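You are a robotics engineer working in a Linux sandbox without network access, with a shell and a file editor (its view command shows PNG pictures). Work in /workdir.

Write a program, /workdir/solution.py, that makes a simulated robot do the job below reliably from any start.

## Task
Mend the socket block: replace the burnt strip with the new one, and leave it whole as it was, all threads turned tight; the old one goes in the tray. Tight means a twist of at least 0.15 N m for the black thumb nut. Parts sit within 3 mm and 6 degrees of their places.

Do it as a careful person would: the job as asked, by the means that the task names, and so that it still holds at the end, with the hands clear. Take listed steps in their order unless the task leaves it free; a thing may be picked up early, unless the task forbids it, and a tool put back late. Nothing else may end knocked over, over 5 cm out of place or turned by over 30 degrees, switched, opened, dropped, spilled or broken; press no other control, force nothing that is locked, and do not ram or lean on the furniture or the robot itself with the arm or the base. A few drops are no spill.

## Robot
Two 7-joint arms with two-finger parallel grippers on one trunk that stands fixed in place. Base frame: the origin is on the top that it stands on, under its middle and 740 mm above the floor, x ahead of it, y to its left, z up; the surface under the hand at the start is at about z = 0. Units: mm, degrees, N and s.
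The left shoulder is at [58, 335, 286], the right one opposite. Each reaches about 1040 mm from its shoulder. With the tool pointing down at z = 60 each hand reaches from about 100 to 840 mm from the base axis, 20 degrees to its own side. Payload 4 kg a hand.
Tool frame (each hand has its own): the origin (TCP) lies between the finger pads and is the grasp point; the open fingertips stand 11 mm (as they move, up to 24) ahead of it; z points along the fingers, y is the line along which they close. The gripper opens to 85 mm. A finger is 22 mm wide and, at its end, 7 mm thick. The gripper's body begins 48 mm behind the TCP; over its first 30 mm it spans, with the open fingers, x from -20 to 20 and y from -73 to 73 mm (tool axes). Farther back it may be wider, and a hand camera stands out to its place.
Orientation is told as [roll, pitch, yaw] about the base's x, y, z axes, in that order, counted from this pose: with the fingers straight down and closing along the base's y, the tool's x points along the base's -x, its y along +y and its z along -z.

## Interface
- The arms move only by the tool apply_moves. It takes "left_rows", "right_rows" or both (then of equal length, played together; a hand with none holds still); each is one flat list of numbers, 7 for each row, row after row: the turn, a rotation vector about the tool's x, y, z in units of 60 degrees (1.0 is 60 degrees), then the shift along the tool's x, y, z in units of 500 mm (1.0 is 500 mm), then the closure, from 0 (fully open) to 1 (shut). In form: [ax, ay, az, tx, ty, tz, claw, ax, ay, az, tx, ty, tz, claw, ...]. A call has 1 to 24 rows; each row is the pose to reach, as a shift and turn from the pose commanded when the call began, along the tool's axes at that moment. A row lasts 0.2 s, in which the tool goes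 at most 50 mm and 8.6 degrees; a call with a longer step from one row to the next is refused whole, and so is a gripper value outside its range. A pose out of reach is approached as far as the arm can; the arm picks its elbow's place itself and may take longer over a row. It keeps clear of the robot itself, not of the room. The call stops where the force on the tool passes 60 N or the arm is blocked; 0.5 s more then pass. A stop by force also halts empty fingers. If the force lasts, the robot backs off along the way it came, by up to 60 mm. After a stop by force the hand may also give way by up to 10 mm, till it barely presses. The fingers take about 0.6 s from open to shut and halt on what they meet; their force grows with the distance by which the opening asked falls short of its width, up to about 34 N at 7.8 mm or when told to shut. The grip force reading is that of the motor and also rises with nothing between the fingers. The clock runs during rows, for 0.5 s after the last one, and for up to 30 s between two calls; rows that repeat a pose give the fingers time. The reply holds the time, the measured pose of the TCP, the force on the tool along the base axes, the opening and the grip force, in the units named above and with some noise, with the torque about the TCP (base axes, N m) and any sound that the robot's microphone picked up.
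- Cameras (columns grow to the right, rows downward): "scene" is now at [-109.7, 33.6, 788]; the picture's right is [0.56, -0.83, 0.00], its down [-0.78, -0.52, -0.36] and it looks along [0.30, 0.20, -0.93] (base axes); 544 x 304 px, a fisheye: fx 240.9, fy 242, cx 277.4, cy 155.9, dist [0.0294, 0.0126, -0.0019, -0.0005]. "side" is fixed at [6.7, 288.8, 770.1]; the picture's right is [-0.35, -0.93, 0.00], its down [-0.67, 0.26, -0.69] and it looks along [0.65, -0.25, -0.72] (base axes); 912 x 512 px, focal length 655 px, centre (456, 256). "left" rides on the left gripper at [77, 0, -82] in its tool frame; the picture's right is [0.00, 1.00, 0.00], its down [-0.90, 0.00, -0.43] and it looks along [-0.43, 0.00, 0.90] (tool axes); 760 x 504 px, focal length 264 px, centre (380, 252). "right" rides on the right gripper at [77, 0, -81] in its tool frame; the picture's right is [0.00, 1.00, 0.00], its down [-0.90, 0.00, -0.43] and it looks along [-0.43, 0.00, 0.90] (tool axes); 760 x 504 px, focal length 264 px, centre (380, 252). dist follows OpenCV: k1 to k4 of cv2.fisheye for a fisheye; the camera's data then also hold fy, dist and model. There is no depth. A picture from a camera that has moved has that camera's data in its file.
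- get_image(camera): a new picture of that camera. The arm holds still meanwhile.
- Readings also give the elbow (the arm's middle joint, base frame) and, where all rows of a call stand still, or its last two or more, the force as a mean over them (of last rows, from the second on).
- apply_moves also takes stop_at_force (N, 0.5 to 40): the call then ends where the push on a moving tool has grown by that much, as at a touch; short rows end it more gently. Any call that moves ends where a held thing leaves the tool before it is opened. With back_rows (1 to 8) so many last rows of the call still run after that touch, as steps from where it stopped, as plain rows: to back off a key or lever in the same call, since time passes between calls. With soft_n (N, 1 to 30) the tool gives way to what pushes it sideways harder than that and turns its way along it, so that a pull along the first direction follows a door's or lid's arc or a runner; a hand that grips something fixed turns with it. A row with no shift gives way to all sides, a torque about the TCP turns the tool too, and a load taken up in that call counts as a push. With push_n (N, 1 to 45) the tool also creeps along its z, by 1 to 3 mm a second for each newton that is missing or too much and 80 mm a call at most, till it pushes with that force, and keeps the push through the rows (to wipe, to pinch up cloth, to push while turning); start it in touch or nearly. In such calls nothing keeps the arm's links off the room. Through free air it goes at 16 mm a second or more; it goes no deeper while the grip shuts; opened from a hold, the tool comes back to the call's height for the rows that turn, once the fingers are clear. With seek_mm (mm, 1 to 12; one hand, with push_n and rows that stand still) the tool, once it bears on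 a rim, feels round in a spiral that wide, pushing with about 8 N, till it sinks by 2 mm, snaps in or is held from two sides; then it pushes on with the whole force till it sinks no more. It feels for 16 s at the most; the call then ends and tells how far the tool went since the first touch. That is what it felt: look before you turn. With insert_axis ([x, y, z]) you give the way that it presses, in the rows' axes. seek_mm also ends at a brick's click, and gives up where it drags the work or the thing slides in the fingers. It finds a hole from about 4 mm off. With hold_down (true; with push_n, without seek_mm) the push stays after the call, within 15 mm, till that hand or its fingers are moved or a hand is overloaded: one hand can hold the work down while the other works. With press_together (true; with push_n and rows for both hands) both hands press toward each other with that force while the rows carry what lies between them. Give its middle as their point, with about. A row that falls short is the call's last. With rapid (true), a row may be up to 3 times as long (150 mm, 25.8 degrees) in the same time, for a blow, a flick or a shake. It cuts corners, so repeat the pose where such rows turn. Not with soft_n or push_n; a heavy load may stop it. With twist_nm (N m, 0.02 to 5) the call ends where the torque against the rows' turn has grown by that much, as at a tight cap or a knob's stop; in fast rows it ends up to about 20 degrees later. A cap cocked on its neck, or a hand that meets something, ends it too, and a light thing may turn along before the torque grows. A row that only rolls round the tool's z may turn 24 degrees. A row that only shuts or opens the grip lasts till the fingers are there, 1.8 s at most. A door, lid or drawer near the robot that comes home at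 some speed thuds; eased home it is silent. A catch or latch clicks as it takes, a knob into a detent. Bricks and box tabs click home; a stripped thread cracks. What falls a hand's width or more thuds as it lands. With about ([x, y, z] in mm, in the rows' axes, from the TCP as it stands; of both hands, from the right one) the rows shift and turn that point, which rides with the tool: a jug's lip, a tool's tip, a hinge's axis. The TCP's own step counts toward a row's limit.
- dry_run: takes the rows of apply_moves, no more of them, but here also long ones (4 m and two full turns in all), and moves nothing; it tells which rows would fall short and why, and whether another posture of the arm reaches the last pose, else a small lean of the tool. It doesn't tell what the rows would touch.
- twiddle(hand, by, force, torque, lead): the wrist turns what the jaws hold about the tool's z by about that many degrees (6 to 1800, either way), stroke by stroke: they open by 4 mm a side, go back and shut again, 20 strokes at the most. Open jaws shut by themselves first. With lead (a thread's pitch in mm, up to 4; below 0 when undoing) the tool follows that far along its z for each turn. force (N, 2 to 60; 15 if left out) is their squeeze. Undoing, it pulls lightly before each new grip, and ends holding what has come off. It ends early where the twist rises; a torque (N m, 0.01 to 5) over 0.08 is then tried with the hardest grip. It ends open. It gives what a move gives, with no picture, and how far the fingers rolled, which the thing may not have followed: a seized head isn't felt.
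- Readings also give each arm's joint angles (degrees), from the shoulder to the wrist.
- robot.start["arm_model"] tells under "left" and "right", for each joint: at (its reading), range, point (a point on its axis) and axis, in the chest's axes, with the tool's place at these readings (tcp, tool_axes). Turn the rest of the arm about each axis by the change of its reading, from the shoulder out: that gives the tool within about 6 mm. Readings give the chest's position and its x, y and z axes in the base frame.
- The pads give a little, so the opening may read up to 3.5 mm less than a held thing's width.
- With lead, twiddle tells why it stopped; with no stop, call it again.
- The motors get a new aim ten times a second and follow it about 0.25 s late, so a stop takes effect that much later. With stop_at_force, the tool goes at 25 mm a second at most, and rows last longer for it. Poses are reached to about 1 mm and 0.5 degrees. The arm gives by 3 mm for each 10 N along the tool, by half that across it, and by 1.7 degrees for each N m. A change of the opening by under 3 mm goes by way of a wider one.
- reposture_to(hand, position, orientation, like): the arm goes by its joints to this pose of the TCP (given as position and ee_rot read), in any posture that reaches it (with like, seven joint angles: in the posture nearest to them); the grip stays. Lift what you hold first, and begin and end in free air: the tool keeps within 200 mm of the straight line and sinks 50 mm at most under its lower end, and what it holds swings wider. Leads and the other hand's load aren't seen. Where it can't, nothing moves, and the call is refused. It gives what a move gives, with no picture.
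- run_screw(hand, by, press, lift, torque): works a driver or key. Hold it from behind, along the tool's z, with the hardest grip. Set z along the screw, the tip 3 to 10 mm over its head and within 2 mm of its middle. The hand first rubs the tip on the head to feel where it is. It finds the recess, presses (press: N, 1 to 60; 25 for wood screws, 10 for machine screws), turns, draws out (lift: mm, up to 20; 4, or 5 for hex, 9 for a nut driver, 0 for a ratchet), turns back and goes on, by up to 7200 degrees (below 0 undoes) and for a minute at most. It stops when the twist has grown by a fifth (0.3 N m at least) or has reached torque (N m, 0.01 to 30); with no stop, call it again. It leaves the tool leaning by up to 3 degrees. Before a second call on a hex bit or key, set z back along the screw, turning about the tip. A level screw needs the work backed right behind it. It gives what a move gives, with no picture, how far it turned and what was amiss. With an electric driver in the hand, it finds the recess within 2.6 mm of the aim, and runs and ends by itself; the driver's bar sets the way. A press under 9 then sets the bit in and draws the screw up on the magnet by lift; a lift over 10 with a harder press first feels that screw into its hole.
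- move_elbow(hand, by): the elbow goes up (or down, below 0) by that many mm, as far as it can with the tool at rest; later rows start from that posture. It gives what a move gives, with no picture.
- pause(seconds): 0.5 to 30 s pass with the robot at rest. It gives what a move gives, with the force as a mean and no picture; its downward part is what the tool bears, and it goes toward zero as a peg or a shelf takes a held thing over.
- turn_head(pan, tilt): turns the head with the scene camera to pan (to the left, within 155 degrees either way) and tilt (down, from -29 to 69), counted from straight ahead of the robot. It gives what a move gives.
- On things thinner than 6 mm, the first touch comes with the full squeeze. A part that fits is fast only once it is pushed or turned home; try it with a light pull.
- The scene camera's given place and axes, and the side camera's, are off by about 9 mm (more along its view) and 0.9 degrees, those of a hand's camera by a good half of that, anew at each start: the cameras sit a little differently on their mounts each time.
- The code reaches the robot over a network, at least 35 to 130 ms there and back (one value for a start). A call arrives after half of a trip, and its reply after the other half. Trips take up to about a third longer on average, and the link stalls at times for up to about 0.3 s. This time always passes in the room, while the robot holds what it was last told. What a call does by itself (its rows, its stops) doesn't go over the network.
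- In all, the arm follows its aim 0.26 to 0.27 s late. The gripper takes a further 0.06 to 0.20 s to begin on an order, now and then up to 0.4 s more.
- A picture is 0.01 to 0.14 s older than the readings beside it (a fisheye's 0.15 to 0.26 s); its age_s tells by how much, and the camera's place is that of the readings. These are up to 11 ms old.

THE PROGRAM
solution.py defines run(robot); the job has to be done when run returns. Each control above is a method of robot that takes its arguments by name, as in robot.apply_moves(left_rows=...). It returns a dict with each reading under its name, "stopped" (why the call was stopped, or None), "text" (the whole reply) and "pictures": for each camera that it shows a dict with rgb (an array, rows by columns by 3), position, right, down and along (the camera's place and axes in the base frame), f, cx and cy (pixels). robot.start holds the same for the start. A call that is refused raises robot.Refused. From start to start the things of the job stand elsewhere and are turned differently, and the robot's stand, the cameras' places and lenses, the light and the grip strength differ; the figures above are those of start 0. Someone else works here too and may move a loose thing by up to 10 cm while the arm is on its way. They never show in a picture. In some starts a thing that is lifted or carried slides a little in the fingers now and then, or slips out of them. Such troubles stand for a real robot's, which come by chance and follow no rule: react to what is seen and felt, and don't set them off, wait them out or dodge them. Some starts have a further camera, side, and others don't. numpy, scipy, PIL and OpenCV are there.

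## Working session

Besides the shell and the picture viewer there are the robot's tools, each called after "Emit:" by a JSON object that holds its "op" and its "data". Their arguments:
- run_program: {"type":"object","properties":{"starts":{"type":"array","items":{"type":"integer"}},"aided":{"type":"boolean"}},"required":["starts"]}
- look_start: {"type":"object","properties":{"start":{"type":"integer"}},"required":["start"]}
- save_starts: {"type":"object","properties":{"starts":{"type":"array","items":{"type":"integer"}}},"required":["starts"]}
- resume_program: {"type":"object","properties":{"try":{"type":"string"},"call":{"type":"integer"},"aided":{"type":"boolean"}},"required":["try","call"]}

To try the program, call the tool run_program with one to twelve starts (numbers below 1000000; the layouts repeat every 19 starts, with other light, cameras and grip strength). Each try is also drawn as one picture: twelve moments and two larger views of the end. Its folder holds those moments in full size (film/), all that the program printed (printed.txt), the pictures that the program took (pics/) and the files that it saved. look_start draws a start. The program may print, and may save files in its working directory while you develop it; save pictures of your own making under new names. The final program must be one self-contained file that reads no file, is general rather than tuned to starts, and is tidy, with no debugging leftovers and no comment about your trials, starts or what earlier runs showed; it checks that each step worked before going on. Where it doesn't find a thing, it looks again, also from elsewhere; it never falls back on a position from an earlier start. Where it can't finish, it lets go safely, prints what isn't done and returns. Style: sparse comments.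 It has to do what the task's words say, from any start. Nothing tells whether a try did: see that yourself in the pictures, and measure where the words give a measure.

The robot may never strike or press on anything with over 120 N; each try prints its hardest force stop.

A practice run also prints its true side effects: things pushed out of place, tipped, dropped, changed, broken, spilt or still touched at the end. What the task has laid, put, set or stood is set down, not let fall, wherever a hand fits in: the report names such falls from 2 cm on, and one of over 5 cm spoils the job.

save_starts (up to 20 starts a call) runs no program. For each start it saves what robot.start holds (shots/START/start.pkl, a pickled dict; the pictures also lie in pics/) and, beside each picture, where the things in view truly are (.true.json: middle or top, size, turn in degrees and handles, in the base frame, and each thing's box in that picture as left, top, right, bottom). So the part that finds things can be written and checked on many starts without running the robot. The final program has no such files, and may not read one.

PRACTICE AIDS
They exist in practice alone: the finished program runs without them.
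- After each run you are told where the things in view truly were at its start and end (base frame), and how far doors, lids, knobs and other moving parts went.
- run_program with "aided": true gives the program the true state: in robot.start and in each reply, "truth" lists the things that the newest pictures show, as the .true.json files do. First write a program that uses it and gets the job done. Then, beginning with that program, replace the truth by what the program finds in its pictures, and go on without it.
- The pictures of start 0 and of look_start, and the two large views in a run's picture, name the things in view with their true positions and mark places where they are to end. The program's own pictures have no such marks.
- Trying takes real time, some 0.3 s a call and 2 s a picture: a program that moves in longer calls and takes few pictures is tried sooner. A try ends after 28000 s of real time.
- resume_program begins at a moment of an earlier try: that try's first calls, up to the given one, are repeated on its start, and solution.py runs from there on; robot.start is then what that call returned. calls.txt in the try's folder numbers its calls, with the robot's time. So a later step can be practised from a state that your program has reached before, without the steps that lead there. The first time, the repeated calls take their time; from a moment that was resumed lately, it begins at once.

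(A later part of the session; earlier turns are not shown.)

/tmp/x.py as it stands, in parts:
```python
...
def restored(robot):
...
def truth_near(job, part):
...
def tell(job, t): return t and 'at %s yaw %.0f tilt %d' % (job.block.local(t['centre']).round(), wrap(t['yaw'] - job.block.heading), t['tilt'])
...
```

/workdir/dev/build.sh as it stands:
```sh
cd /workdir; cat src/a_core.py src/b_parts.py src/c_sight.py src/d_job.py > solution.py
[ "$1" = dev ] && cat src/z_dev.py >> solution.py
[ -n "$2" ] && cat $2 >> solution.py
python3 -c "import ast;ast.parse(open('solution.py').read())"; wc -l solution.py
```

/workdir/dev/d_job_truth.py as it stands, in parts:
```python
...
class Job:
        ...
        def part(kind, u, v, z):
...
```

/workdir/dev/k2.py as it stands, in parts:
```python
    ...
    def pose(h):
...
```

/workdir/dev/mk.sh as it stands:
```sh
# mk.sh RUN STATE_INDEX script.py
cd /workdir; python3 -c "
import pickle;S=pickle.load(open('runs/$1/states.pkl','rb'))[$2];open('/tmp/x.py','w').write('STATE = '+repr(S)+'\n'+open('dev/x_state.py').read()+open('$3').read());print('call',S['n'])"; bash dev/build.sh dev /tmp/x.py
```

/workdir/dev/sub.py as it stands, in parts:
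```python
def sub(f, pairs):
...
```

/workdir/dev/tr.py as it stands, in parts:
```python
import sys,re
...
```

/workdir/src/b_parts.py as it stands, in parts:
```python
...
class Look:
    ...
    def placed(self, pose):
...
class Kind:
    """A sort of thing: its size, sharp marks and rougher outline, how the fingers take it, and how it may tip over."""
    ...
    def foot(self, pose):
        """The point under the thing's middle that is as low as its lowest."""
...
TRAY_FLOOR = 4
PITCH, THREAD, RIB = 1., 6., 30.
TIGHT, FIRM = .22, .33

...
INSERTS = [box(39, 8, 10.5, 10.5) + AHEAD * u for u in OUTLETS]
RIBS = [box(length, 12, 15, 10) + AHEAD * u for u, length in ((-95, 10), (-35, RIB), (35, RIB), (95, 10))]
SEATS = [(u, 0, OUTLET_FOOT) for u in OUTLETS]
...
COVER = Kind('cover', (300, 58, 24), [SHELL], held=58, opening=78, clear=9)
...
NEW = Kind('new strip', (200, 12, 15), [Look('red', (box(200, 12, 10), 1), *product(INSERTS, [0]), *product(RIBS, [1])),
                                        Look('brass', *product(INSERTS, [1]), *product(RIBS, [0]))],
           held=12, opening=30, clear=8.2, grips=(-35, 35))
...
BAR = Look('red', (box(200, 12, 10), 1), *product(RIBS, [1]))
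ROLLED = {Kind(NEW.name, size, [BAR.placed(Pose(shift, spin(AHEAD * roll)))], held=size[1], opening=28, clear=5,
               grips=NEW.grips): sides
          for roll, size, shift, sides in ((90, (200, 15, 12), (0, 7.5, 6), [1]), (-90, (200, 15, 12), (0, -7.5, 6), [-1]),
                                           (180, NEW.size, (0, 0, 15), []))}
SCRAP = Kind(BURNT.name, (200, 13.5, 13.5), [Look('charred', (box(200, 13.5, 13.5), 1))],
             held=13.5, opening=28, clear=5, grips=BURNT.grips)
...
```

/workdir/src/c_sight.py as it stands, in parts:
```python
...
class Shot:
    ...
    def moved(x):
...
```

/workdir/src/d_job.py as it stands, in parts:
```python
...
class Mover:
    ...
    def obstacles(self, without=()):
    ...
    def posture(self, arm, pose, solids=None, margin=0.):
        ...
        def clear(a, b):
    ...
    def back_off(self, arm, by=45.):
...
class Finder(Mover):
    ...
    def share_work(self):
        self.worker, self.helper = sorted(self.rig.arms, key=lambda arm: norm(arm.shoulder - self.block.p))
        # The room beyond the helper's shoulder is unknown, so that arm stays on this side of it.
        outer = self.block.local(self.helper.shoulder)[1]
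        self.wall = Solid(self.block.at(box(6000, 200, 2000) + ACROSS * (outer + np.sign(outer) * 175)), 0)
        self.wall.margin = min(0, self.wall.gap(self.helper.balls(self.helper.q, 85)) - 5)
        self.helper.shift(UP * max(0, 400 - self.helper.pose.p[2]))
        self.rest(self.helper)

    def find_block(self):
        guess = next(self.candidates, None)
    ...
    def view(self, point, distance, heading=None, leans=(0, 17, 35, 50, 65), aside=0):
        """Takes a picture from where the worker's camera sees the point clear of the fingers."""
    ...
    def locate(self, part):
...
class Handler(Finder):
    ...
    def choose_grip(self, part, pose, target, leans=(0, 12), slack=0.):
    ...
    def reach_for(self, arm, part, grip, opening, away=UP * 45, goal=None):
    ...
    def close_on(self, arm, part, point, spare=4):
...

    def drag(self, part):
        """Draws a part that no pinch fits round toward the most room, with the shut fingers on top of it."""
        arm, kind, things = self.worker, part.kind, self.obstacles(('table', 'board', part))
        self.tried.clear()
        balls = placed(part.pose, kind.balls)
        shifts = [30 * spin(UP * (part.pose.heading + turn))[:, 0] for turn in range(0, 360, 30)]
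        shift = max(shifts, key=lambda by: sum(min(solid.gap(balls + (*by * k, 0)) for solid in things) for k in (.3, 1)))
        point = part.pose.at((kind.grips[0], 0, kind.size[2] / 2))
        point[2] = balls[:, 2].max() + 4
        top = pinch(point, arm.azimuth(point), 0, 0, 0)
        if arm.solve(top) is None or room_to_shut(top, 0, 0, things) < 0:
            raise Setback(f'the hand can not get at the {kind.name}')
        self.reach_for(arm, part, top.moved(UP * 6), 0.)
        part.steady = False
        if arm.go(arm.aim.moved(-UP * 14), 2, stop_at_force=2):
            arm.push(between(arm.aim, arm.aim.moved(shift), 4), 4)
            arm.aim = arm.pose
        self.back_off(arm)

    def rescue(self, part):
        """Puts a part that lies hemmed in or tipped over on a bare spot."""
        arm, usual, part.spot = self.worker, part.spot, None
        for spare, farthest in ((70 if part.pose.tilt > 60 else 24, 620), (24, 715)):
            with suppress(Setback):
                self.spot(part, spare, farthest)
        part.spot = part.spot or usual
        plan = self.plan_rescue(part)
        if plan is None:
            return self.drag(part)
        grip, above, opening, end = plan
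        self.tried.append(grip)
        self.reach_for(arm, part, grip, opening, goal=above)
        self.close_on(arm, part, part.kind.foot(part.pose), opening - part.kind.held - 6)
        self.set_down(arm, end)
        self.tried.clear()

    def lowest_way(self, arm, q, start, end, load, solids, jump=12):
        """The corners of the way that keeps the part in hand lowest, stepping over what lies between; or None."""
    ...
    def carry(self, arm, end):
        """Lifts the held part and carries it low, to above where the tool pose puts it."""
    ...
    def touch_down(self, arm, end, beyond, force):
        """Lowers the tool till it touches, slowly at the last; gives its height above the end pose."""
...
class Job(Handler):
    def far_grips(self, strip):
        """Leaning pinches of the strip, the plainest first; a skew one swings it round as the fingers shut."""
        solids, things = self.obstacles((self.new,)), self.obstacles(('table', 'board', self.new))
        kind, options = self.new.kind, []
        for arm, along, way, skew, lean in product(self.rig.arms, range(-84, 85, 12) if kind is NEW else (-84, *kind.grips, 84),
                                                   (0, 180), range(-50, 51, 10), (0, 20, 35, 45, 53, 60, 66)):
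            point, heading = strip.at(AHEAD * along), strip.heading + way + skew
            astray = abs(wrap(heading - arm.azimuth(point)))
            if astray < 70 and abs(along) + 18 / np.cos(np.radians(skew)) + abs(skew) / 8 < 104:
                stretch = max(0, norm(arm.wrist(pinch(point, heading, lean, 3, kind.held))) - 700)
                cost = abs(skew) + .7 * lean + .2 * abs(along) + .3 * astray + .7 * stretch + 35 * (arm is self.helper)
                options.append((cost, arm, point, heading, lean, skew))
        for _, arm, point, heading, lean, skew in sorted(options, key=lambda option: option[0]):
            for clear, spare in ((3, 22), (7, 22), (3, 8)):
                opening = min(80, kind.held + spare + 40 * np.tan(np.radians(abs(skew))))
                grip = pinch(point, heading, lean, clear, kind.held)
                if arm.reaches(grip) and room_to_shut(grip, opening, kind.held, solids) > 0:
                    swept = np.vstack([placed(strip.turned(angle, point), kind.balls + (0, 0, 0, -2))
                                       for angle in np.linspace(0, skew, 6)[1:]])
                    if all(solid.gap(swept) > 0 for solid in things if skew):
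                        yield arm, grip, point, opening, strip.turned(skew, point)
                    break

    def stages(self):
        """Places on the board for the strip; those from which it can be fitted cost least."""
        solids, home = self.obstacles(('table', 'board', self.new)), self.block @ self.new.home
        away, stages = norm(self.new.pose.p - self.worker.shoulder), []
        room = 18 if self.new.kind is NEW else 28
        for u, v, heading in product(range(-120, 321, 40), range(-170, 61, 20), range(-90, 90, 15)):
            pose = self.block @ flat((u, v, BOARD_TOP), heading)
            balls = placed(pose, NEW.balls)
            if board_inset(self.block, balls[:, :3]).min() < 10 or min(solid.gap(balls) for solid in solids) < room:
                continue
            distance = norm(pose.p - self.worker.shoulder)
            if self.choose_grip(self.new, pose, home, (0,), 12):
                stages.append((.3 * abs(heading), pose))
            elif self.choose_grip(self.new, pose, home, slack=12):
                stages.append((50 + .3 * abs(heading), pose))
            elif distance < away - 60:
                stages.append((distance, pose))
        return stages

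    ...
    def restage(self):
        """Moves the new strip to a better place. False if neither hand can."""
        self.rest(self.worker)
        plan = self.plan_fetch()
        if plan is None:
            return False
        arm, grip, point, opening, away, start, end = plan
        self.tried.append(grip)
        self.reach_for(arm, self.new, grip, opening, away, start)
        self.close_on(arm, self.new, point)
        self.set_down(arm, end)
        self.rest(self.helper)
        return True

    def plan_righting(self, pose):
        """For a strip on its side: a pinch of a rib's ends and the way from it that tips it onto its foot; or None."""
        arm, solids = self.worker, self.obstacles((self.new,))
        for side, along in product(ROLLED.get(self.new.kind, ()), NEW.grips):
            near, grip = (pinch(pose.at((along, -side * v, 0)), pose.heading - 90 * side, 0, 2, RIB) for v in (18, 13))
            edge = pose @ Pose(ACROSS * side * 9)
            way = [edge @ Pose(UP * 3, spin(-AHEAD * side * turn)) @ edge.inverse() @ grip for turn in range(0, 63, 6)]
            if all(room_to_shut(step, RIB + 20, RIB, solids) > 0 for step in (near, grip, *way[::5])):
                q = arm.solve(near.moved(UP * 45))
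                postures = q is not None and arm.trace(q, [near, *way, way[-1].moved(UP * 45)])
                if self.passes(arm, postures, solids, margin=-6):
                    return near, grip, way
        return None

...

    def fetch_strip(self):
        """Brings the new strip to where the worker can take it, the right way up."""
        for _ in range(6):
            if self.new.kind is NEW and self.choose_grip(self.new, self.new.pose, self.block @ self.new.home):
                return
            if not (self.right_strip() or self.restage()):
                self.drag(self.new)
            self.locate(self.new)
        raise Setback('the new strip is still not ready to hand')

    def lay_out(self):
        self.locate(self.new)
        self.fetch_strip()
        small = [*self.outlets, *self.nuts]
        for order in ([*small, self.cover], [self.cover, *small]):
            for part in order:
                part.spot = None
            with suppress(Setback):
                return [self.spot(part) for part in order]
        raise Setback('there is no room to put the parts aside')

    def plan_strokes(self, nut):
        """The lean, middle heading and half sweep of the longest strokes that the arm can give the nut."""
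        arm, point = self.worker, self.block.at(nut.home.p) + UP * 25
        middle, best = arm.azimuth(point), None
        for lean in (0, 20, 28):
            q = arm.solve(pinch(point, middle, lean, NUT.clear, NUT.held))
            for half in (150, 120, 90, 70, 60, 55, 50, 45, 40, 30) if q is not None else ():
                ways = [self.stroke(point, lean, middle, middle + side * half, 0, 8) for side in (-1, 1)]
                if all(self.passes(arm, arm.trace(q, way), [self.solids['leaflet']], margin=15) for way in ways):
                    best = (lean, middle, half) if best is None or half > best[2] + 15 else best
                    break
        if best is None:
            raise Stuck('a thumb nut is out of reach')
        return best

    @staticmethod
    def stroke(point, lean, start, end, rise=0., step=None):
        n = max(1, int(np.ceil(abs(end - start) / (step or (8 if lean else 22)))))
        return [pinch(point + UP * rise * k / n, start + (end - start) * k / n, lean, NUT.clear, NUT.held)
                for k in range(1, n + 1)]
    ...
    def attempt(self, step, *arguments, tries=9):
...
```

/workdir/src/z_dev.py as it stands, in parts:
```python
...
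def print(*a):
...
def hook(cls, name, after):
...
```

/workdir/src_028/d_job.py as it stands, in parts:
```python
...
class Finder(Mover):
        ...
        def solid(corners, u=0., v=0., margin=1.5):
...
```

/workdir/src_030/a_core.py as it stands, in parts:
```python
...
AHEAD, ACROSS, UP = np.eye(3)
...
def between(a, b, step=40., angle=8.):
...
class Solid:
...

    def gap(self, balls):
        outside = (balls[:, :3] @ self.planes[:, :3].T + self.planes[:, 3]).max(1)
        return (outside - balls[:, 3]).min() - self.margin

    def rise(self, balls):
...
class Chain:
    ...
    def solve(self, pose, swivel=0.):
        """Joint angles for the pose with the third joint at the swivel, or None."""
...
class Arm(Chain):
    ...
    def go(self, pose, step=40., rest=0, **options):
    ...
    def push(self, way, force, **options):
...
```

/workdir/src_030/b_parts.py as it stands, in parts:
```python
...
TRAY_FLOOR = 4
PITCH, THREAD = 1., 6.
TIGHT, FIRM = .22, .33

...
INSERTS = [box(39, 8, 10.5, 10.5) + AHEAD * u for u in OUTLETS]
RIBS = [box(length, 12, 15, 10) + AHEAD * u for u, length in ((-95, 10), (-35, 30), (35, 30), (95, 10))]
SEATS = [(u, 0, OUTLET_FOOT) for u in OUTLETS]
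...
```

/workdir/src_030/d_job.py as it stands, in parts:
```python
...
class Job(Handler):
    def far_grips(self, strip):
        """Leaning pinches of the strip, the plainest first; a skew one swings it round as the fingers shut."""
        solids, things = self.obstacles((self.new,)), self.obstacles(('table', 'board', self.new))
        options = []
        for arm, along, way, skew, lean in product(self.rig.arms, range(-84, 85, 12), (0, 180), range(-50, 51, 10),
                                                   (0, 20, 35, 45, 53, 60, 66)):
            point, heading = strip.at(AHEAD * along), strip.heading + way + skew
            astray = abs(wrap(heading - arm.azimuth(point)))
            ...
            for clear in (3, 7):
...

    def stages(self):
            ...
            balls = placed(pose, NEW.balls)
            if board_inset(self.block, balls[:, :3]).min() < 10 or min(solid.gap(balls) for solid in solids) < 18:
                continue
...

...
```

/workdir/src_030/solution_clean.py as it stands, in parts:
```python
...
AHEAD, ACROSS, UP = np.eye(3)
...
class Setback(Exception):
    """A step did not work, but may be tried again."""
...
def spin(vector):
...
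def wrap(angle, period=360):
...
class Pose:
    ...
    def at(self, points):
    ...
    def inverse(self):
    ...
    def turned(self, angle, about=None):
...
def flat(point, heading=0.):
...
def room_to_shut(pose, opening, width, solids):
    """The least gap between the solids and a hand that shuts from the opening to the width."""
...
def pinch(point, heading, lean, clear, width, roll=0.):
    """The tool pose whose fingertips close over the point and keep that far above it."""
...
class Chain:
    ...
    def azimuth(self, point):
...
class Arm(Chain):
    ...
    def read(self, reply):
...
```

View /workdir/pics/m.png

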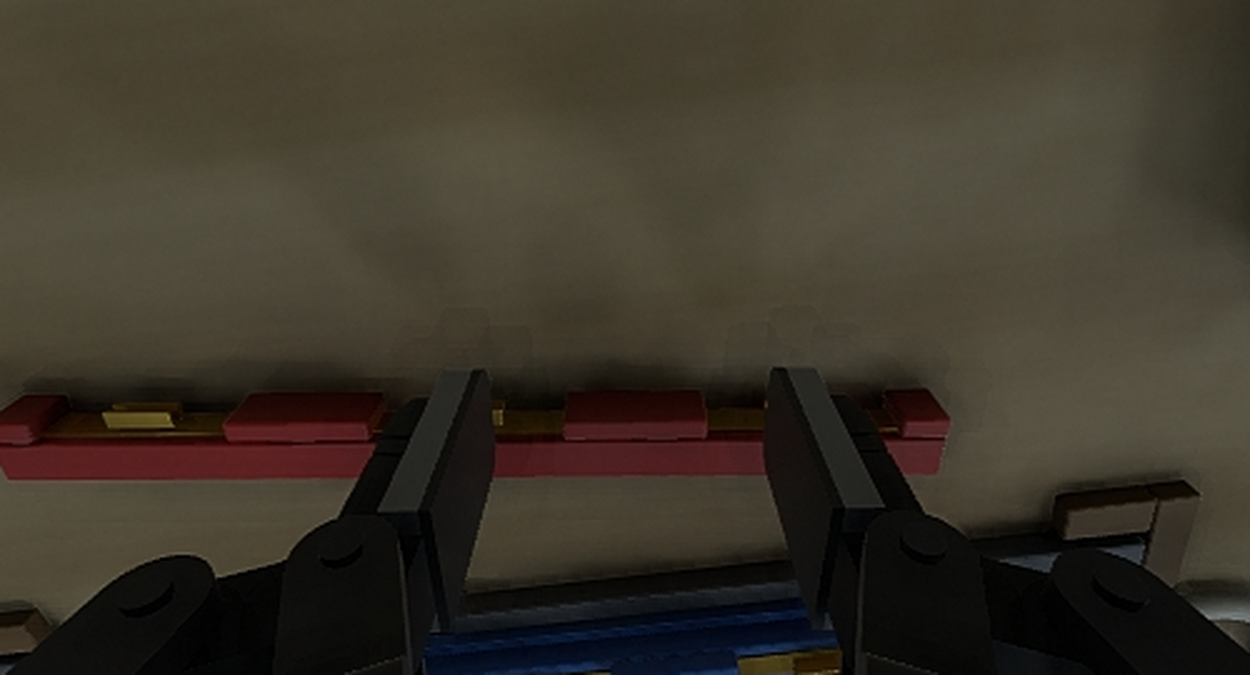

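```bash
cd /workdir && python3 - <<'EOF'
import re,sys
sys.path.insert(0,'dev')
from sub import sub
s=open('src/d_job.py').read()
a=s.index('    def plan_righting(self, pose):'); b=s.index('    def lay_out(self):')
new='''    def fetch_strip(self):
        """Brings the new strip to where the worker can take it."""
        for _ in range(4):
            if self.choose_grip(self.new, self.new.pose, self.block @ self.new.home):
                return
            self.restage()
            self.locate(self.new)
        raise Setback('the new strip is still out of reach')

    def plan_righting(self):
        """A pinch of the fallen strip's end, and its pose rolled over on the cover with that end jutting out."""
        arm, strip, kind, solids = self.worker, self.new.pose, self.new.kind, self.obstacles((self.new,))
        heading = strip.heading + 180 * (abs(wrap(strip.heading - arm.azimuth(strip.p))) > 90)
        turns = sorted((0, 180), key=lambda turn: abs(wrap(self.cover.pose.heading + turn - strip.heading)))
        arm.opening = kind.opening
        for turn, side, along in product(turns, ROLLED[kind], (-88, 88)):
            grip = pinch(strip.at(AHEAD * along), heading, 0, kind.clear, kind.held)
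            held, q = grip.inverse() @ strip, self.posture(arm, grip, solids)
            rolled = self.cover.pose.turned(turn) @ Pose((.95 * along, 0, COVER.size[2]), spin(-AHEAD * side * 66))
            end = rolled.moved(rolled.p - kind.foot(rolled)) @ held.inverse()
            if (q is not None and room_to_shut(end, kind.opening, kind.held, solids) > 0
                    and self.lowest_way(arm, q, grip, end, placed(held, kind.balls), solids, 10)):
                return grip, end, flat(rolled.p, rolled.heading), AHEAD * along
        return None

    def right_strip(self):
        """Gives the fallen strip a quarter turn toward its foot."""
        arm, strip = self.worker, self.new
        self.locate(self.cover)
        plan = self.plan_righting()
        if plan is None:
            return self.restage()
        grip, end, rest, tip = plan
        self.reach_for(arm, strip, grip, strip.kind.opening)
        self.close_on(arm, strip, strip.pose.at(tip))
        self.carry(arm, end)
        self.touch_down(arm, end, 10, 3)
        self.load, strip.pose = None, rest
        arm.grip(strip.kind.opening)
        arm.shift(.4 * rest.R @ tip, 10)
        self.back_off(arm)

'''
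s=s[:a]+new+s[b:]
open('src/d_job.py','w').write(s)
sub('src/d_job.py',[
('''        """Moves the new strip to a better place. False if neither hand can."""
''','''        """Moves the new strip to a better place."""
'''),
('''        if plan is None:
            return False
        arm, grip, point, opening, away, start, end = plan''','''        if plan is None:
            return self.drag(self.new)
        arm, grip, point, opening, away, start, end = plan'''),
('''        self.rest(self.helper)
        return True
''','''        self.rest(self.helper)
'''),
('''        for arm, along, way, skew, lean in product(self.rig.arms, range(-84, 85, 12) if kind is NEW else (-84, *kind.grips, 84),
                                                   (0, 180), range(-50, 51, 10), (0, 20, 35, 45, 53, 60, 66)):''',
'''        for arm, along, way, skew, lean in product(self.rig.arms, range(-84, 85, 12), (0, 180), range(-50, 51, 10),
                                                   (0, 20, 35, 45, 53, 60, 66)):'''),
('''        room = 18 if self.new.kind is NEW else 28
''',''),
("for solid in solids) < room:","for solid in solids) < 18:"),
('''            self.fetch_strip()
        target = self.block @ part.home
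''','''            self.fetch_strip()
        if part.kind in ROLLED:
            self.right_strip()
            raise Setback('the new strip had rolled over')
        target = self.block @ part.home
'''),
])
sub('src/b_parts.py',[("PITCH, THREAD, RIB = 1., 6., 30.\n","PITCH, THREAD = 1., 6.\n"),
("((-95, 10), (-35, RIB), (35, RIB), (95, 10))","((-95, 10), (-35, 30), (35, 30), (95, 10))"),
('''ROLLED = {Kind(NEW.name, size, [BAR.placed(Pose(shift, spin(AHEAD * roll)))], held=size[1], opening=28, clear=5,
               grips=NEW.grips): sides
          for roll, size, shift, sides in ((90, (200, 15, 12), (0, 7.5, 6), [1]), (-90, (200, 15, 12), (0, -7.5, 6), [-1]),
                                           (180, NEW.size, (0, 0, 15), []))}
''','''ROLLED = {Kind(NEW.name, size, [BAR.placed(Pose(shift, spin(AHEAD * roll)))], held=size[1], opening=32, clear=3,
               grips=NEW.grips): sides
          for roll, size, shift, sides in ((90, (200, 15, 12), (0, 7.5, 6), [1]),
                                           (-90, (200, 15, 12), (0, -7.5, 6), [-1]),
                                           (180, NEW.size, (0, 0, 15), [1, -1]))}
''')])
EOF
diff <(sed -n '/def fetch_strip/,/def lay_out/p' src_030/d_job.py) /dev/null | head -30
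cat > dev/x_roll2.py <<'EOF'


def run(robot):
    job = restored(robot); part = job.new; part.pose = job.block @ flat((0, -82, 10), -8); part.steady = False
    try: job.attempt(job.fit, part, 5, 5, tries=4)
    except Stuck: print('   STUCK', tell(job, truth_near(job, part))); return
    print('   fitted', tell(job, truth_near(job, part)))
EOF
bash dev/mk.sh 028_start100 10 dev/x_roll2.py
```

```text
1,20d0
<     def fetch_strip(self):
<         """Brings the new strip to where the worker can take it upright."""
<         for _ in range(5):
<             if self.choose_grip(self.new, self.new.pose, self.block @ self.new.home):
<                 return
<             self.rest(self.worker)
<             plan = self.plan_fetch()
<             if plan is None:
<                 self.tried.clear()
<                 raise Setback('neither hand can get at the new strip')
<             arm, grip, point, opening, away, start, end = plan
<             self.tried.append(grip)
<             self.reach_for(arm, self.new, grip, opening, away, start)
<             self.close_on(arm, self.new, point)
<             self.set_down(arm, end)
<             self.rest(self.helper)
<             self.locate(self.new)
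<         raise Setback('the new strip is still out of reach')
< 
<     def lay_out(self):
call 416
2070 solution.py
```

Emit:
{"op": "resume_program", "data": {"try": "035_start100", "call": 550, "aided": true}}

```text
start 100: the program ran to its end; ended at 943 s after 73 calls; force stops 0; side effects: none; picture: runs/039_start100/film.png
truly, at the start (base frame, mm): new strip middle [828.0, -73.0, 18.0], turned 180.0 degrees; orange block cover middle [655.0, 70.0, 30.0], turned 180.0 degrees; white outlet middle [725.0, 70.0, 43.0], turned 180.0 degrees; white outlet middle [655.0, 70.0, 43.0], turned 180.0 degrees; white outlet middle [585.0, 70.0, 43.0], turned 180.0 degrees; black thumb nut middle [786.0, 70.0, 49.0], turned -180.0 degrees; black thumb nut middle [524.0, 70.0, 49.0], turned -180.0 degrees; tray top [372.0, -68.0, 14.0], turned 0.0 degrees; tray middle [372.0, -68.0, 21.0], turned -180.0 degrees; socket block leaflet middle [573.0, -285.0, 133.0], turned -171.0 degrees; plywood repair board middle [655.0, 10.0, 8.0], turned -180.0 degrees; grey socket block base middle [630.0, 92.0, 32.0], turned 180.0 degrees
truly, at the end (base frame, mm): blue contact strip middle [656.0, 55.0, 26.0], turned 180.0 degrees; new strip middle [620.0, 110.0, 22.0], turned -178.0 degrees; orange block cover middle [655.0, 290.0, 12.0], turned -180.0 degrees; white outlet middle [725.0, 198.0, 9.0], turned -179.0 degrees; white outlet middle [656.0, 199.0, 9.0], turned -180.0 degrees; white outlet middle [585.0, 198.0, 9.0], turned -180.0 degrees; black thumb nut middle [785.0, 190.0, 8.0], turned -126.0 degrees; black thumb nut middle [526.0, 199.0, 8.0], turned -82.0 degrees; burnt strip middle [373.0, -70.0, 22.0], turned -180.0 degrees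; tray top [373.0, -68.0, 14.0], turned 0.0 degrees; socket block leaflet middle [573.0, -285.0, 133.0], turned -171.0 degrees
873 Setback: stopped in row 1 (left hand): the held thing left the tool.
897 Setback: the hand can not get at the new strip.
914 Setback: the hand can not get at the new strip.
934 Setback: the hand can not get at the new strip.
943    STUCK at [-37.  40.  22.] yaw -178 tilt 32
```

```bash
cd /workdir && python3 dev/tr.py 039_start100 850 900 "confirm" | cut -c1-190 | head -40;  python3 -c "
from PIL import Image
import glob
f=sorted(glob.glob('runs/039_start100/pics/*left.png'))
im=Image.open(f[-1]); print(f[-1]); im.save('pics/m.png')"
```

```text
16 851.3 l travel<reach_for<right_strip  p[569.0 -0.3 83.9] w32.0 g0 f[-0.5 0.9 0.3] tq[-0.02 0.0 0.01]
17 853.0 l settle<reach_for<right_strip  p[568.7 -2.2 56.8] w32.0 g0 f[-0.3 0.5 -1.1] tq[0.0 -0.02 0.0]
18 853.8 l settle<reach_for<right_strip  p[569.4 0.9 55.3] w32.0 g0 f[-0.7 -1.2 -0.1] tq[-0.01 -0.01 0.03]
20 picture 4 ['reach_for' 'right_strip' 'fit']
21 856.5 l descend<reach_for<right_strip {F: 8} p[570.1 1.2 36.5] w32.0 g0 f[0.8 0.0 0.2] tq[-0.01 0.01 0.0]
22 857.5 l grip<close_on<right_strip  p[570.0 1.4 36.4] w15.3 g38 f[-0.04 0.01 0.05] tq[0.01 0.0 -0.02]
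23 859.5 l comes_free<carry<right_strip  p[570.5 1.7 40.8] w15.3 g38 f[-0.02 -0.13 -0.67] tq[0.02 0.06 -0.01] H [ 1.6 -0.1 -0.8] y 0.7 t 90
24 860.2 l carry<right_strip<fit  p[570.0 1.9 45.3] w15.3 g37 f[0.4 0.4 -0.5] tq[-0.01 0.02 -0.02] H [ 1.1  0.1 -0.3] y -0.3 t 90
25 861.0 l carry<right_strip<fit  p[565.9 11.4 45.5] w15.3 g38 f[-0.6 -1.4 -1.2] tq[0.01 0.05 0.01] H [ 1.  -0.4  0. ] y 0.2 t 88
26 861.9 l carry<right_strip<fit  p[565.7 16.8 54.8] w15.3 g38 f[1.0 -0.1 0.1] tq[0.02 0.05 -0.02] H [ 0.7  0.5 -0.6] y 0.1 t 87
27 863.0 l carry<right_strip<fit  p[564.5 20.2 73.1] w15.3 g38 f[0.5 -0.3 -0.7] tq[0.01 0.08 -0.01] H [ 0.5 -0.3 -0.2] y 0.1 t 86
28 863.8 l carry<right_strip<fit  p[560.5 31.5 73.3] w15.1 g38 f[0.1 0.6 -0.1] tq[-0.02 0.06 -0.01] H [ 0.7  0.2 -0.4] y -0.2 t 84
29 864.5 l carry<right_strip<fit  p[559.6 34.9 81.3] w15.1 g38 f[0.2 1.2 0.1] tq[-0.04 0.04 0.02] H [ 0.8  0.2 -0.1] y -0.2 t 83
30 865.5 l carry<right_strip<fit  p[555.4 50.6 81.4] w15.1 g38 f[-0.7 0.1 -0.5] tq[0.02 0.02 -0.02] H [1.5 0.3 0.2] y 0.1 t 79
31 866.2 l carry<right_strip<fit  p[553.7 54.7 89.7] w15.1 g38 f[-0.9 0.0 -1.2] tq[-0.04 0.07 -0.02] H [ 0.8  0.2 -0.6] y 0.1 t 79
32 867.0 l carry<right_strip<fit  p[551.1 65.7 89.1] w15.1 g38 f[-0.4 0.3 -0.6] tq[-0.04 0.03 -0.01] H [ 1.4 -0.1 -0.2] y -0.7 t 76
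33 867.8 l carry<right_strip<fit  p[550.0 70.0 98.0] w15.1 g38 f[-0.4 -0.7 0.3] tq[0.0 0.06 -0.01] H [ 1.1 -0.1 -0.7] y -0.6 t 75
34 868.8 l carry<right_strip<fit  p[542.4 96.7 96.9] w15.1 g38 f[-0.1 0.6 -0.2] tq[0.03 -0.01 0.0] H [ 0.6 -0.2 -0.6] y 0.0 t 69
35 869.5 l carry<right_strip<fit  p[541.6 100.3 87.9] w15.1 g38 f[-0.3 -0.8 0.0] tq[0.03 0.02 -0.02] H [0.8 0.3 0.2] y 0.1 t 69
36 870.3 l carry<right_strip<fit  p[538.4 108.6 87.8] w15.1 g37 f[-0.2 0.3 -0.2] tq[0.0 0.0 0.0] H [ 0.7 -0.1 -0.6] y -0.5 t 67
37 871.2 l carry<right_strip<fit  p[537.2 112.0 79.0] w15.1 g38 f[0.7 -0.2 0.0] tq[0.03 0.08 0.01] H [ 0.5 -0.1  0.3] y -0.6 t 66
38 872.0 l carry<right_strip<fit  p[534.5 122.6 78.2] w14.0 g0 f[0.2 -0.6 -0.6] tq[-0.01 -0.02 0.01] H [ 1.9 -2.5 39.7] y -6.1 t 43
39 873.1 l carry<right_strip<fit  p[533.5 126.6 69.6] w0.1 g31 f[-0.5 0.1 0.2] tq[-0.03 -0.03 0.02] STOP1 the held thing left the tool H [ 0.8  0.3 31. ] y -7.1 t 32
## 873 Setback: stopped in row 1 (left hand): the held thing left the tool.
40 874.1 l grip<let_go<recover  p[533.6 126.6 69.6] w31.9 g0 f[-0.08 -0.22 -0.03] tq[0.0 0.0 -0.01]
41 875.4 l back_off<let_go<recover  p[533.4 126.6 114.5] w31.9 g0 f[0.3 0.5 -0.4] tq[-0.02 -0.03 0.02]
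42 876.3 r travel<rest<recover  p[388.5 -288.1 482.4] w19.8 g0 f[-0.9 -0.1 0.0] tq[0.02 0.02 0.0]
43 877.5 l grip<view<check_block  p[533.3 126.6 114.0] w85.2 g0 f[-0.03 0.23 0.17] tq[0.01 -0.01 0.01]
44 879.4 l travel<view<check_block  p[639.1 69.0 155.2] w85.2 g0 f[0.2 -0.1 1.1] tq[-0.01 0.02 -0.01]
46 picture 5 ['view' 'check_block' 'fit']
## 880   block [657.   70.1  -0.1] -0.05
47 881.8 l travel<view<look_at  p[601.2 109.7 157.5] w85.2 g0 f[-0.2 -0.1 -0.6] tq[0.01 0.03 0.0]
49 picture 6 ['view' 'look_at' 'study' 'locate']
50 888.0 l travel<view<look_at  p[603.8 48.5 162.5] w85.2 g0 f[0.9 -0.3 -0.7] tq[-0.01 -0.01 0.01]
52 picture 7 ['view' 'look_at' 'study' 'locate']
## 889   study new strip True [-36.4  39.2  15.1] 1.60 tilt 1.7 err [ 0.9 -0.7  0.5] yaw -0.4 truetilt 32
## 889   located new strip [-36.4  39.2  15.1] 1.60 tilt 1.7 err [ 0.9 -0.7  0.5] yaw -0.4 truetilt 32
53 896.9 l travel<rest<restage  p[387.5 287.1 483.8] w85.2 g0 f[-0.2 0.4 -0.8] tq[-0.03 0.0 -0.01]
## 897 Setback: the hand can not get at the new strip.
runs/039_start100/pics/676_left.png
```

View /workdir/pics/m.png

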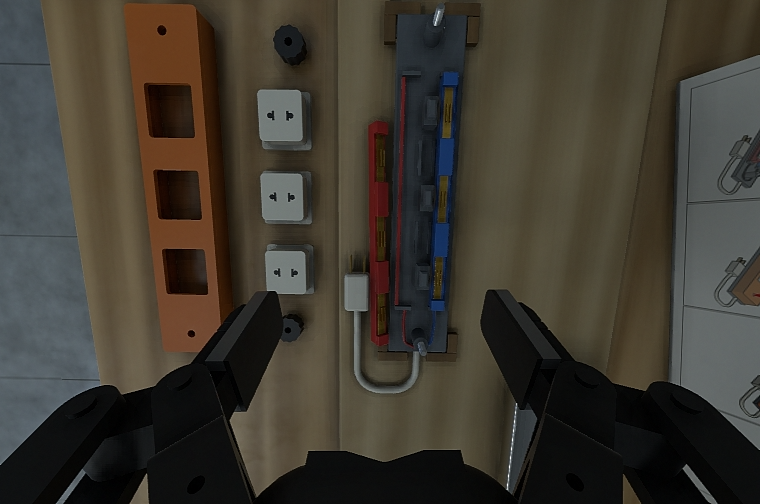

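```bash
cd /workdir && python3 - <<'EOF'
import re,sys
sys.path.insert(0,'dev')
from sub import sub
sub('src/a_core.py',[('''    def gap(self, balls):
        outside = (balls[:, :3] @ self.planes[:, :3].T + self.planes[:, 3]).max(1)
        return (outside - balls[:, 3]).min() - self.margin
''','''    def gaps(self, balls):
        return (balls[:, :3] @ self.planes[:, :3].T + self.planes[:, 3]).max(1) - balls[:, 3] - self.margin

    def gap(self, balls):
        return self.gaps(balls).min()
''')])
s=open('src/d_job.py').read()
a=s.index('    def drag(self, part):'); b=s.index('    def rescue(self, part):')
new='''    def drag(self, part):
        """Draws a part that no pinch fits round toward the most room, with the shut fingers on top of it."""
        arm, kind, things = self.worker, part.kind, self.obstacles(('table', 'board', part))
        balls = placed(part.pose, kind.balls)

        def room(shift):
            swept = np.vstack([balls + (*shift * share, 0) for share in (.3, .6, 1)])
            gaps = np.min([solid.gaps(swept) for solid in things], axis=0)
            return np.minimum(gaps, 15).mean() + min(0, gaps.min())
        shifts = [35 * part.pose.turned(turn).R[:, 0] * (1, 1, 0) for turn in range(0, 360, 15)]
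        points = part.pose.at([(u, 0, kind.size[2] / 2) for u in ((-35, 35) if kind.long else (0,))])
        tops = [pinch(np.r_[point[:2], balls[:, 2].max() + 4], self.block.heading, 0, 0, 0) for point in points]
        tops = [top for top in tops if arm.solve(top) is not None and room_to_shut(top, 0, 0, things) > -4]
        self.tried.clear()
        if not tops:
            raise Setback(f'the hand can not get at the {kind.name}')
        top = max(tops, key=lambda top: min(5, room_to_shut(top, 0, 0, things)))
        self.reach_for(arm, part, top.moved(UP * 6), 0.)
        part.steady = False
        if arm.go(arm.aim.moved(-UP * 16), 2, stop_at_force=2):
            arm.push(between(arm.aim, arm.aim.moved(max(shifts, key=room)), 4), 4)
            arm.aim = arm.pose
        self.back_off(arm)

'''
s=s[:a]+new+s[b:]
open('src/d_job.py','w').write(s)
EOF
wc -l runs/039_start100/calls.txt; sed -n '600,606p' runs/039_start100/calls.txt
cat > dev/x_roll2.py <<'EOF'


def run(robot):
    job = restored(robot); part = job.new; part.pose = job.block @ flat((-36, 39, 10), 2); part.steady = False
    hook(Handler, 'drag', lambda s, r, p: (s.view(p.pose.p, 240, s.block.heading), print('dragged', tell(job, truth_near(job, part)))))
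    try: job.attempt(job.fit, part, 5, 5, tries=5)
    except Stuck: print('   STUCK', tell(job, truth_near(job, part))); return
    print('   fitted', tell(job, truth_near(job, part)))
EOF
bash dev/mk.sh 028_start100 10 dev/x_roll2.py
```

```text
623 runs/039_start100/calls.txt
600 881.8 s apply_moves
601 882.9 s pause
602 882.9 s get_image
603 888.0 s apply_moves
604 889.0 s pause
605 889.1 s get_image
606 896.9 s apply_moves
call 416
2078 solution.py
```

Emit:
{"op": "resume_program", "data": {"try": "039_start100", "call": 602, "aided": true}}

```text
start 100: the program ran to its end; ended at 1069 s after 118 calls; force stops 0; side effects: none; picture: runs/040_start100/film.png
truly, at the start (base frame, mm): new strip middle [828.0, -73.0, 18.0], turned 180.0 degrees; orange block cover middle [655.0, 70.0, 30.0], turned 180.0 degrees; white outlet middle [725.0, 70.0, 43.0], turned 180.0 degrees; white outlet middle [655.0, 70.0, 43.0], turned 180.0 degrees; white outlet middle [585.0, 70.0, 43.0], turned 180.0 degrees; black thumb nut middle [786.0, 70.0, 49.0], turned -180.0 degrees; black thumb nut middle [524.0, 70.0, 49.0], turned -180.0 degrees; tray top [372.0, -68.0, 14.0], turned 0.0 degrees; tray middle [372.0, -68.0, 21.0], turned -180.0 degrees; socket block leaflet middle [573.0, -285.0, 133.0], turned -171.0 degrees; plywood repair board middle [655.0, 10.0, 8.0], turned -180.0 degrees; grey socket block base middle [630.0, 92.0, 32.0], turned 180.0 degrees
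truly, at the end (base frame, mm): blue contact strip middle [656.0, 55.0, 26.0], turned 180.0 degrees; new strip middle [657.0, 84.0, 26.0], turned 180.0 degrees; orange block cover middle [655.0, 290.0, 12.0], turned -180.0 degrees; white outlet middle [725.0, 198.0, 9.0], turned -179.0 degrees; white outlet middle [656.0, 199.0, 9.0], turned -180.0 degrees; white outlet middle [585.0, 198.0, 9.0], turned -180.0 degrees; black thumb nut middle [785.0, 190.0, 8.0], turned -126.0 degrees; black thumb nut middle [526.0, 199.0, 8.0], turned -82.0 degrees; burnt strip middle [373.0, -70.0, 22.0], turned -180.0 degrees; tray top [373.0, -68.0, 14.0], turned 0.0 degrees; grey socket block base middle [632.0, 92.0, 32.0], turned 180.0 degrees; plywood repair board middle [656.0, 10.0, 8.0], turned -180.0 degrees; socket block leaflet middle [573.0, -285.0, 133.0], turned -171.0 degrees; tray middle [373.0, -68.0, 21.0], turned -180.0 degrees
1019 Setback: the new strip had rolled over.
1069    fitted at [-0. 14. 26.] yaw -180 tilt 0
```

```bash
cd /workdir && grep "^##" runs/040_start100/trace.txt | cut -c1-170 | grep -v "block \["
```

```text
## 886 ==== fit new strip cpu 1
## 891   study new strip False [-36.1  38.9  10. ] 2.00 tilt 0.0 
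## 923   study new strip True [-19.3 -45.2  10. ] 175.60 tilt 0.0 err [ 0.9  1.  -0.1] yaw -0.5 truetilt 90
## 923   located new strip [-19.3 -45.2  10. ] 175.60 tilt 0.0 err [ 0.9  1.  -0.1] yaw -0.5 truetilt 90
## 930   fetch right [690.9  20.8  39.2] -4.48 lean 20.00 23.00 to [710.3   0.1  39.2]
## 953   touch 0.76
## 970   study new strip True [ -0.  -70.8  10. ] -179.80 tilt 0.0 err [ 1.1  0.4 -0.1] yaw 0.2 truetilt 90
## 970   located new strip [ -0.  -70.8  10. ] -179.80 tilt 0.0 err [ 1.1  0.4 -0.1] yaw 0.2 truetilt 90
## 980   located cover [ -0.8 219.5   0. ] 0.10 tilt 0.0 err [ 1.5 -0.3 -0.1] yaw 0.1 truetilt 0
## 1016   touch 0.52
## 1019 Setback: the new strip had rolled over.
## 1036   study new strip True [-83.4 223.7  25.1] -179.90 tilt 1.2 err [0.9 0.1 0.5] yaw 0.1 truetilt 0
## 1036   located new strip [-83.4 223.7  25.1] -179.90 tilt 1.2 err [0.9 0.1 0.5] yaw 0.1 truetilt 0
## 1054   hold new strip err [0.9 0.6 1.2] yaw -0.2 truetilt 1 changed [0. 0. 0.] [0. 0. 0.]
## 1061   seat [ 0.7 -0.7  0.3]
## 1069   study new strip True [ 1.  14.1 18. ] -180.00 tilt 0.0 err [ 1.1  0.4 -0.6] yaw -0.1 truetilt 0
## 1069   located new strip [ 1.  14.1 18. ] -180.00 tilt 0.0 err [ 1.1  0.4 -0.6] yaw -0.1 truetilt 0
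## 1069    fitted at [-0. 14. 26.] yaw -180 tilt 0
```

```bash
cd /workdir && for d in runs/*; do n=$(grep -c -i "left the tool\|slipped" $d/printed.txt); [ "$n" -gt 0 ] && echo "$d $n: $(grep -i "left the tool\|slipped" $d/printed.txt | cut -c1-70 | tr '\n' '|')"; done; ls runs | wc -l; ls runs | cut -d_ -f1 | uniq -c | tr '\n' ' '; cat dev/x_cov.py | head -30; cat dev/x_strip.py | head -40
```

```text
runs/012_start0 1: go [619.1  81.1  89. ] | t 459.0 pos [618.7  79.2  61.6] dR [0. 0. 0.]|
runs/016_start61 1: 79 Setback: stopped in row 6 (left hand): the held thing left the tool|
runs/016_start63 1: 755 Setback: the outlet slipped out of the fingers.|
runs/019_start26 1: 104 Setback: stopped in row 5 (left hand): the held thing left the too|
runs/019_start36 1: 525 Setback: stopped in row 6 (left hand): the held thing left the too|
runs/027_start78 1: 512 Setback: stopped in row 8 (left hand): the held thing left the too|
runs/028_start100 1: 615 Setback: the burnt strip slipped out of the fingers.|
runs/028_start109 1: 712 Setback: the outlet slipped out of the fingers.|
runs/028_start116 1: 316 Setback: the thumb nut slipped out of the fingers.|
runs/028_start125 1: 545 Setback: the new strip slipped out of the fingers.|
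runs/030_start142 1: Setback: stopped in row 10 (left hand): the held thing left the tool.|
runs/039_start100 1: 873 Setback: stopped in row 1 (left hand): the held thing left the too|
87
      1 002       1 003       1 004       1 005       1 006       1 007       1 008       1 009       1 010       1 011       1 012       2 013       4 014       1 015       6 016       1 017       1 018       7 019       1 020       1 021       1 022       1 023       1 024       1 025       1 026      12 027      12 028       1 029      12 030       1 031       1 032       1 033       1 034       1 035       1 036       1 037       1 038       1 039       1 040 class R2:
    def __init__(s, r, n): s.r = r; s.start = {**r.start, 'arm_model': MODEL, 'chest position': [0, 0, 286], 'chest axes': np.eye(3).tolist()}; s.Refused = r.Refused
    def __getattr__(s, n):
        def f(**k): s.last = getattr(s.r, n)(**k); return s.last
        return f
def run(robot):
    r = R2(robot, 73); rig = Rig(r); arm = rig.arms[0]
    def base():
        t = sorted([t for t in r.last.get('truth', []) if 'outlet' in t['name']], key=lambda t: t['centre'][0]); c = [t for t in r.last.get('truth', []) if 'cover' in t['name']]
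        return ' '.join('%d,%d,%d/%d/%d' % (*x['centre'], wrap(x['yaw'], 180), x['tilt']) for x in t + c)
    def say(*a): _print('%.0f' % r.last['t'], *a, arm.pose.p, '%.1f' % facing(arm.pose), arm.force, repr(rig.heard), base(), flush=True); rig.heard = ''
    seat = Pose((656.3, 72.3, 47.0), tool(-.11))
    def wiggle(force, radius, yaw, n=16):
        a = arm.aim
        return [a.moved(radius * min(1, k / 8) * (spin(UP * 45 * k) @ AHEAD)).turned(yaw * np.sin(k * 1.26)) for k in range(1, n)] + [a]
    for name, off in PLAN:
        aim = seat.moved((off[0], off[1], 0)).turned(off[2])
        arm.settle(aim.moved(UP * 19), .6, 4)
        arm.go(arm.corrected(aim.moved(-UP * 6)), 2, stop_at_force=5); say('==', name, off)
        for k in range(2):
            if arm.pose.p[2] < seat.p[2] + 1.5: break
            if name == 'seek': arm.press(10, seek_mm=3); say('   seek', r.last['stopped'])
            if name == 'soft': arm.press(8, [arm.aim] * 12, soft_n=1); say('   soft')
            if name == 'wig':
                arm.press(3, wiggle(3, 1.5 + k, .8)); say('   wig')
        if arm.pose.p[2] < seat.p[2] + 1.5: seat = arm.pose
        arm.shift(UP * (seat.p[2] + 24 - arm.pose.p[2]), 3); say('   up')
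OFFS = [(0, 0, 0), (2, 0, 0), (0, -2, 0), (0, 0, 1.2), (-1.5, 1.5, -.8)]
PLAN = [(n, o) for n in ('wig', 'seek') for o in OFFS]
def run(robot):
    job = restored(robot); part = job.new
    for v, z, turn in DROPS:
        try:
            job.check_block(); job.locate(part); drop(job, part, 0, v, z, turn); job.let_go(job.worker); part.pose = flat(part.pose.p * (1, 1, 0) + UP * 10, part.pose.heading)
        except Setback as e:
            print('cannot drop', e); job.recover(); continue
        job.recover(); job.view(part.pose.p, 240, job.block.heading)
        print('DROPPED', v, z, tell(job, truth_near(job, part)), 'pic', len(DEV['log']) - 1)
        try: job.attempt(job.fit, part, 5, 5, tries=4)
        except Stuck: print('   STUCK', tell(job, truth_near(job, part))); return
        print('   fitted', tell(job, truth_near(job, part)))
DROPS = [(-70, 46, 0), (-33, 46, 0), (-20, 46, 0), (0, 46, 0), (-27, 46, 3), (14, 46, 0), (-10, 46, 0)]
```

```bash
cd /workdir && sed -i 's/^DROPS = .*/DROPS = [(-33, 46, 0), (-20, 46, 0), (0, 46, 0), (-27, 46, 3), (-10, 46, 0), (36, 46, 0), (-24, 46, -2)]/; s/tries=4/tries=7/' dev/x_strip.py && bash dev/mk.sh 028_start100 10 dev/x_strip.py && cp -r src src_040
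```

```text
call 416
2083 solution.py
```

Emit:
{"op": "resume_program", "data": {"try": "028_start100", "call": 416, "aided": true}}

```text
start 100: the program ran to its end; ended at 1279 s after 415 calls; force stops 0; side effects: none; picture: runs/041_start100/film.png
truly, at the start (base frame, mm): new strip middle [828.0, -73.0, 18.0], turned 180.0 degrees; orange block cover middle [655.0, 70.0, 30.0], turned 180.0 degrees; white outlet middle [725.0, 70.0, 43.0], turned 180.0 degrees; white outlet middle [655.0, 70.0, 43.0], turned 180.0 degrees; white outlet middle [585.0, 70.0, 43.0], turned 180.0 degrees; black thumb nut middle [786.0, 70.0, 49.0], turned -180.0 degrees; black thumb nut middle [524.0, 70.0, 49.0], turned -180.0 degrees; tray top [372.0, -68.0, 14.0], turned 0.0 degrees; tray middle [372.0, -68.0, 21.0], turned -180.0 degrees; socket block leaflet middle [573.0, -285.0, 133.0], turned -171.0 degrees; plywood repair board middle [655.0, 10.0, 8.0], turned -180.0 degrees; grey socket block base middle [630.0, 92.0, 32.0], turned 180.0 degrees
truly, at the end (base frame, mm): blue contact strip middle [656.0, 55.0, 26.0], turned 180.0 degrees; new strip middle [656.0, 0.0, 18.0], turned -180.0 degrees; orange block cover middle [655.0, 290.0, 12.0], turned -180.0 degrees; white outlet middle [725.0, 198.0, 9.0], turned -179.0 degrees; white outlet middle [656.0, 199.0, 9.0], turned -180.0 degrees; white outlet middle [585.0, 198.0, 9.0], turned -180.0 degrees; black thumb nut middle [785.0, 190.0, 8.0], turned -126.0 degrees; black thumb nut middle [526.0, 199.0, 8.0], turned -82.0 degrees; burnt strip middle [373.0, -70.0, 22.0], turned -180.0 degrees; tray top [373.0, -68.0, 14.0], turned 0.0 degrees; plywood repair board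 middle [656.0, 10.0, 8.0], turned -180.0 degrees; grey socket block base middle [631.0, 91.0, 32.0], turned 180.0 degrees; tray middle [373.0, -68.0, 21.0], turned -180.0 degrees; socket block leaflet middle [573.0, -285.0, 133.0], turned -171.0 degrees
699 DROPPED -33 46 at [ -2. -48.  16.] yaw -180 tilt 90 pic 3
802 Setback: the new strip had rolled over.
856    fitted at [-0. 13. 26.] yaw -180 tilt 0
888 DROPPED -20 46 at [ -1. -49.  18.] yaw 179 tilt 180 pic 23
solution.py:2010: RuntimeWarning: invalid value encountered in arccos
  hook(Job, 'plan_fetch', lambda s, r: r and note('  fetch', r[0].side, r[1].p, facing(r[1]), 'lean', np.degrees(np.arccos(-r[1].R[2, 2])), r[3], 'to', r[-1].p))
987 Setback: the new strip had rolled over.
1037 Setback: the new strip had rolled over.
1083 Setback: the new strip had rolled over.
1128 Setback: the new strip had rolled over.
1181 Setback: the new strip had rolled over.
1228 Setback: the new strip had rolled over.
1276 Setback: the new strip had rolled over.
1279    STUCK at [ -0. -70.  18.] yaw -180 tilt 180
```

```bash
cd /workdir && grep "^##" runs/041_start100/trace.txt | cut -c1-170 | grep -v "block \[\|located" | sed -n '14,42p'
```

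```text
## 903   study new strip True [  0.6 -48.1  10. ] -0.80 tilt 0.0 err [ 0.7  0.5 -0.6] yaw 0.1 truetilt 180
## 911   fetch right [656.7  21.5  36.9] -0.91 lean nan 20.00 to [656.1  -0.4  36.9]
## 933   touch 0.57
## 950   study new strip True [ -0.6 -69.7  10. ] 0.10 tilt 0.0 err [ 0.5 -0.1 -0.6] yaw 0.0 truetilt 180
## 965   fetch left [655.5  -0.1  36.9] 0.04 lean 0.00 34.00 to [656.1  -0.4  36.9]
## 984   touch 0.27
## 987 Setback: the new strip had rolled over.
## 1001   study new strip True [  0.  -70.2  10. ] -0.40 tilt 0.0 err [ 0.3  0.1 -0.6] yaw 0.5 truetilt 180
## 1013   fetch left [632.3  -0.7  36.9] -0.47 lean 0.00 34.00 to [632.3  -0.6  36.9]
## 1034   touch -0.33
## 1037 Setback: the new strip had rolled over.
## 1050   study new strip True [  0.9 -69.9  10. ] -0.30 tilt 0.0 err [ 0.9 -0.4 -0.6] yaw 0.6 truetilt 180
## 1062   fetch left [608.9  -0.   36.9] -0.45 lean 0.00 34.00 to [608.1  -0.4  36.9]
## 1080   touch -0.43
## 1083 Setback: the new strip had rolled over.
## 1096   study new strip True [ -0.3 -69.9  10. ] -0.40 tilt 0.0 err [ 0.8 -0.5 -0.6] yaw 0.5 truetilt 180
## 1107   fetch left [679.8  -0.7  36.9] -0.50 lean 0.00 34.00 to [680.1  -0.6  36.9]
## 1125   touch 6.17
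## 1128 Setback: the new strip had rolled over.
## 1143   study new strip True [  0.5 -70.8  10. ] -0.10 tilt 0.0 err [ 0.6 -0.3 -0.6] yaw -0.3 truetilt 180
## 1154   fetch left [656.6  -1.3  36.9] -20.26 lean 0.00 48.56 to [656.1  -0.5  36.9]
## 1178   touch -0.23
## 1181 Setback: the new strip had rolled over.
## 1194   study new strip True [  2.6 -70.7  10. ] -0.30 tilt 0.0 err [ 1.  -0.  -0.6] yaw -0.4 truetilt 180
## 1208   fetch left [652.1  -1.   39.2] -0.41 lean 20.00 34.00 to [649.6  -0.3  39.2]
## 1225   touch -0.54
## 1228 Setback: the new strip had rolled over.
## 1241   study new strip True [  1.1 -70.   10. ] 0.50 tilt 0.0 err [ 0.4 -0.3 -0.6] yaw 0.4 truetilt 180
## 1253   fetch left [585.4  -0.7  36.9] 0.37 lean 0.00 34.00 to [584.3  -0.2  36.9]
```

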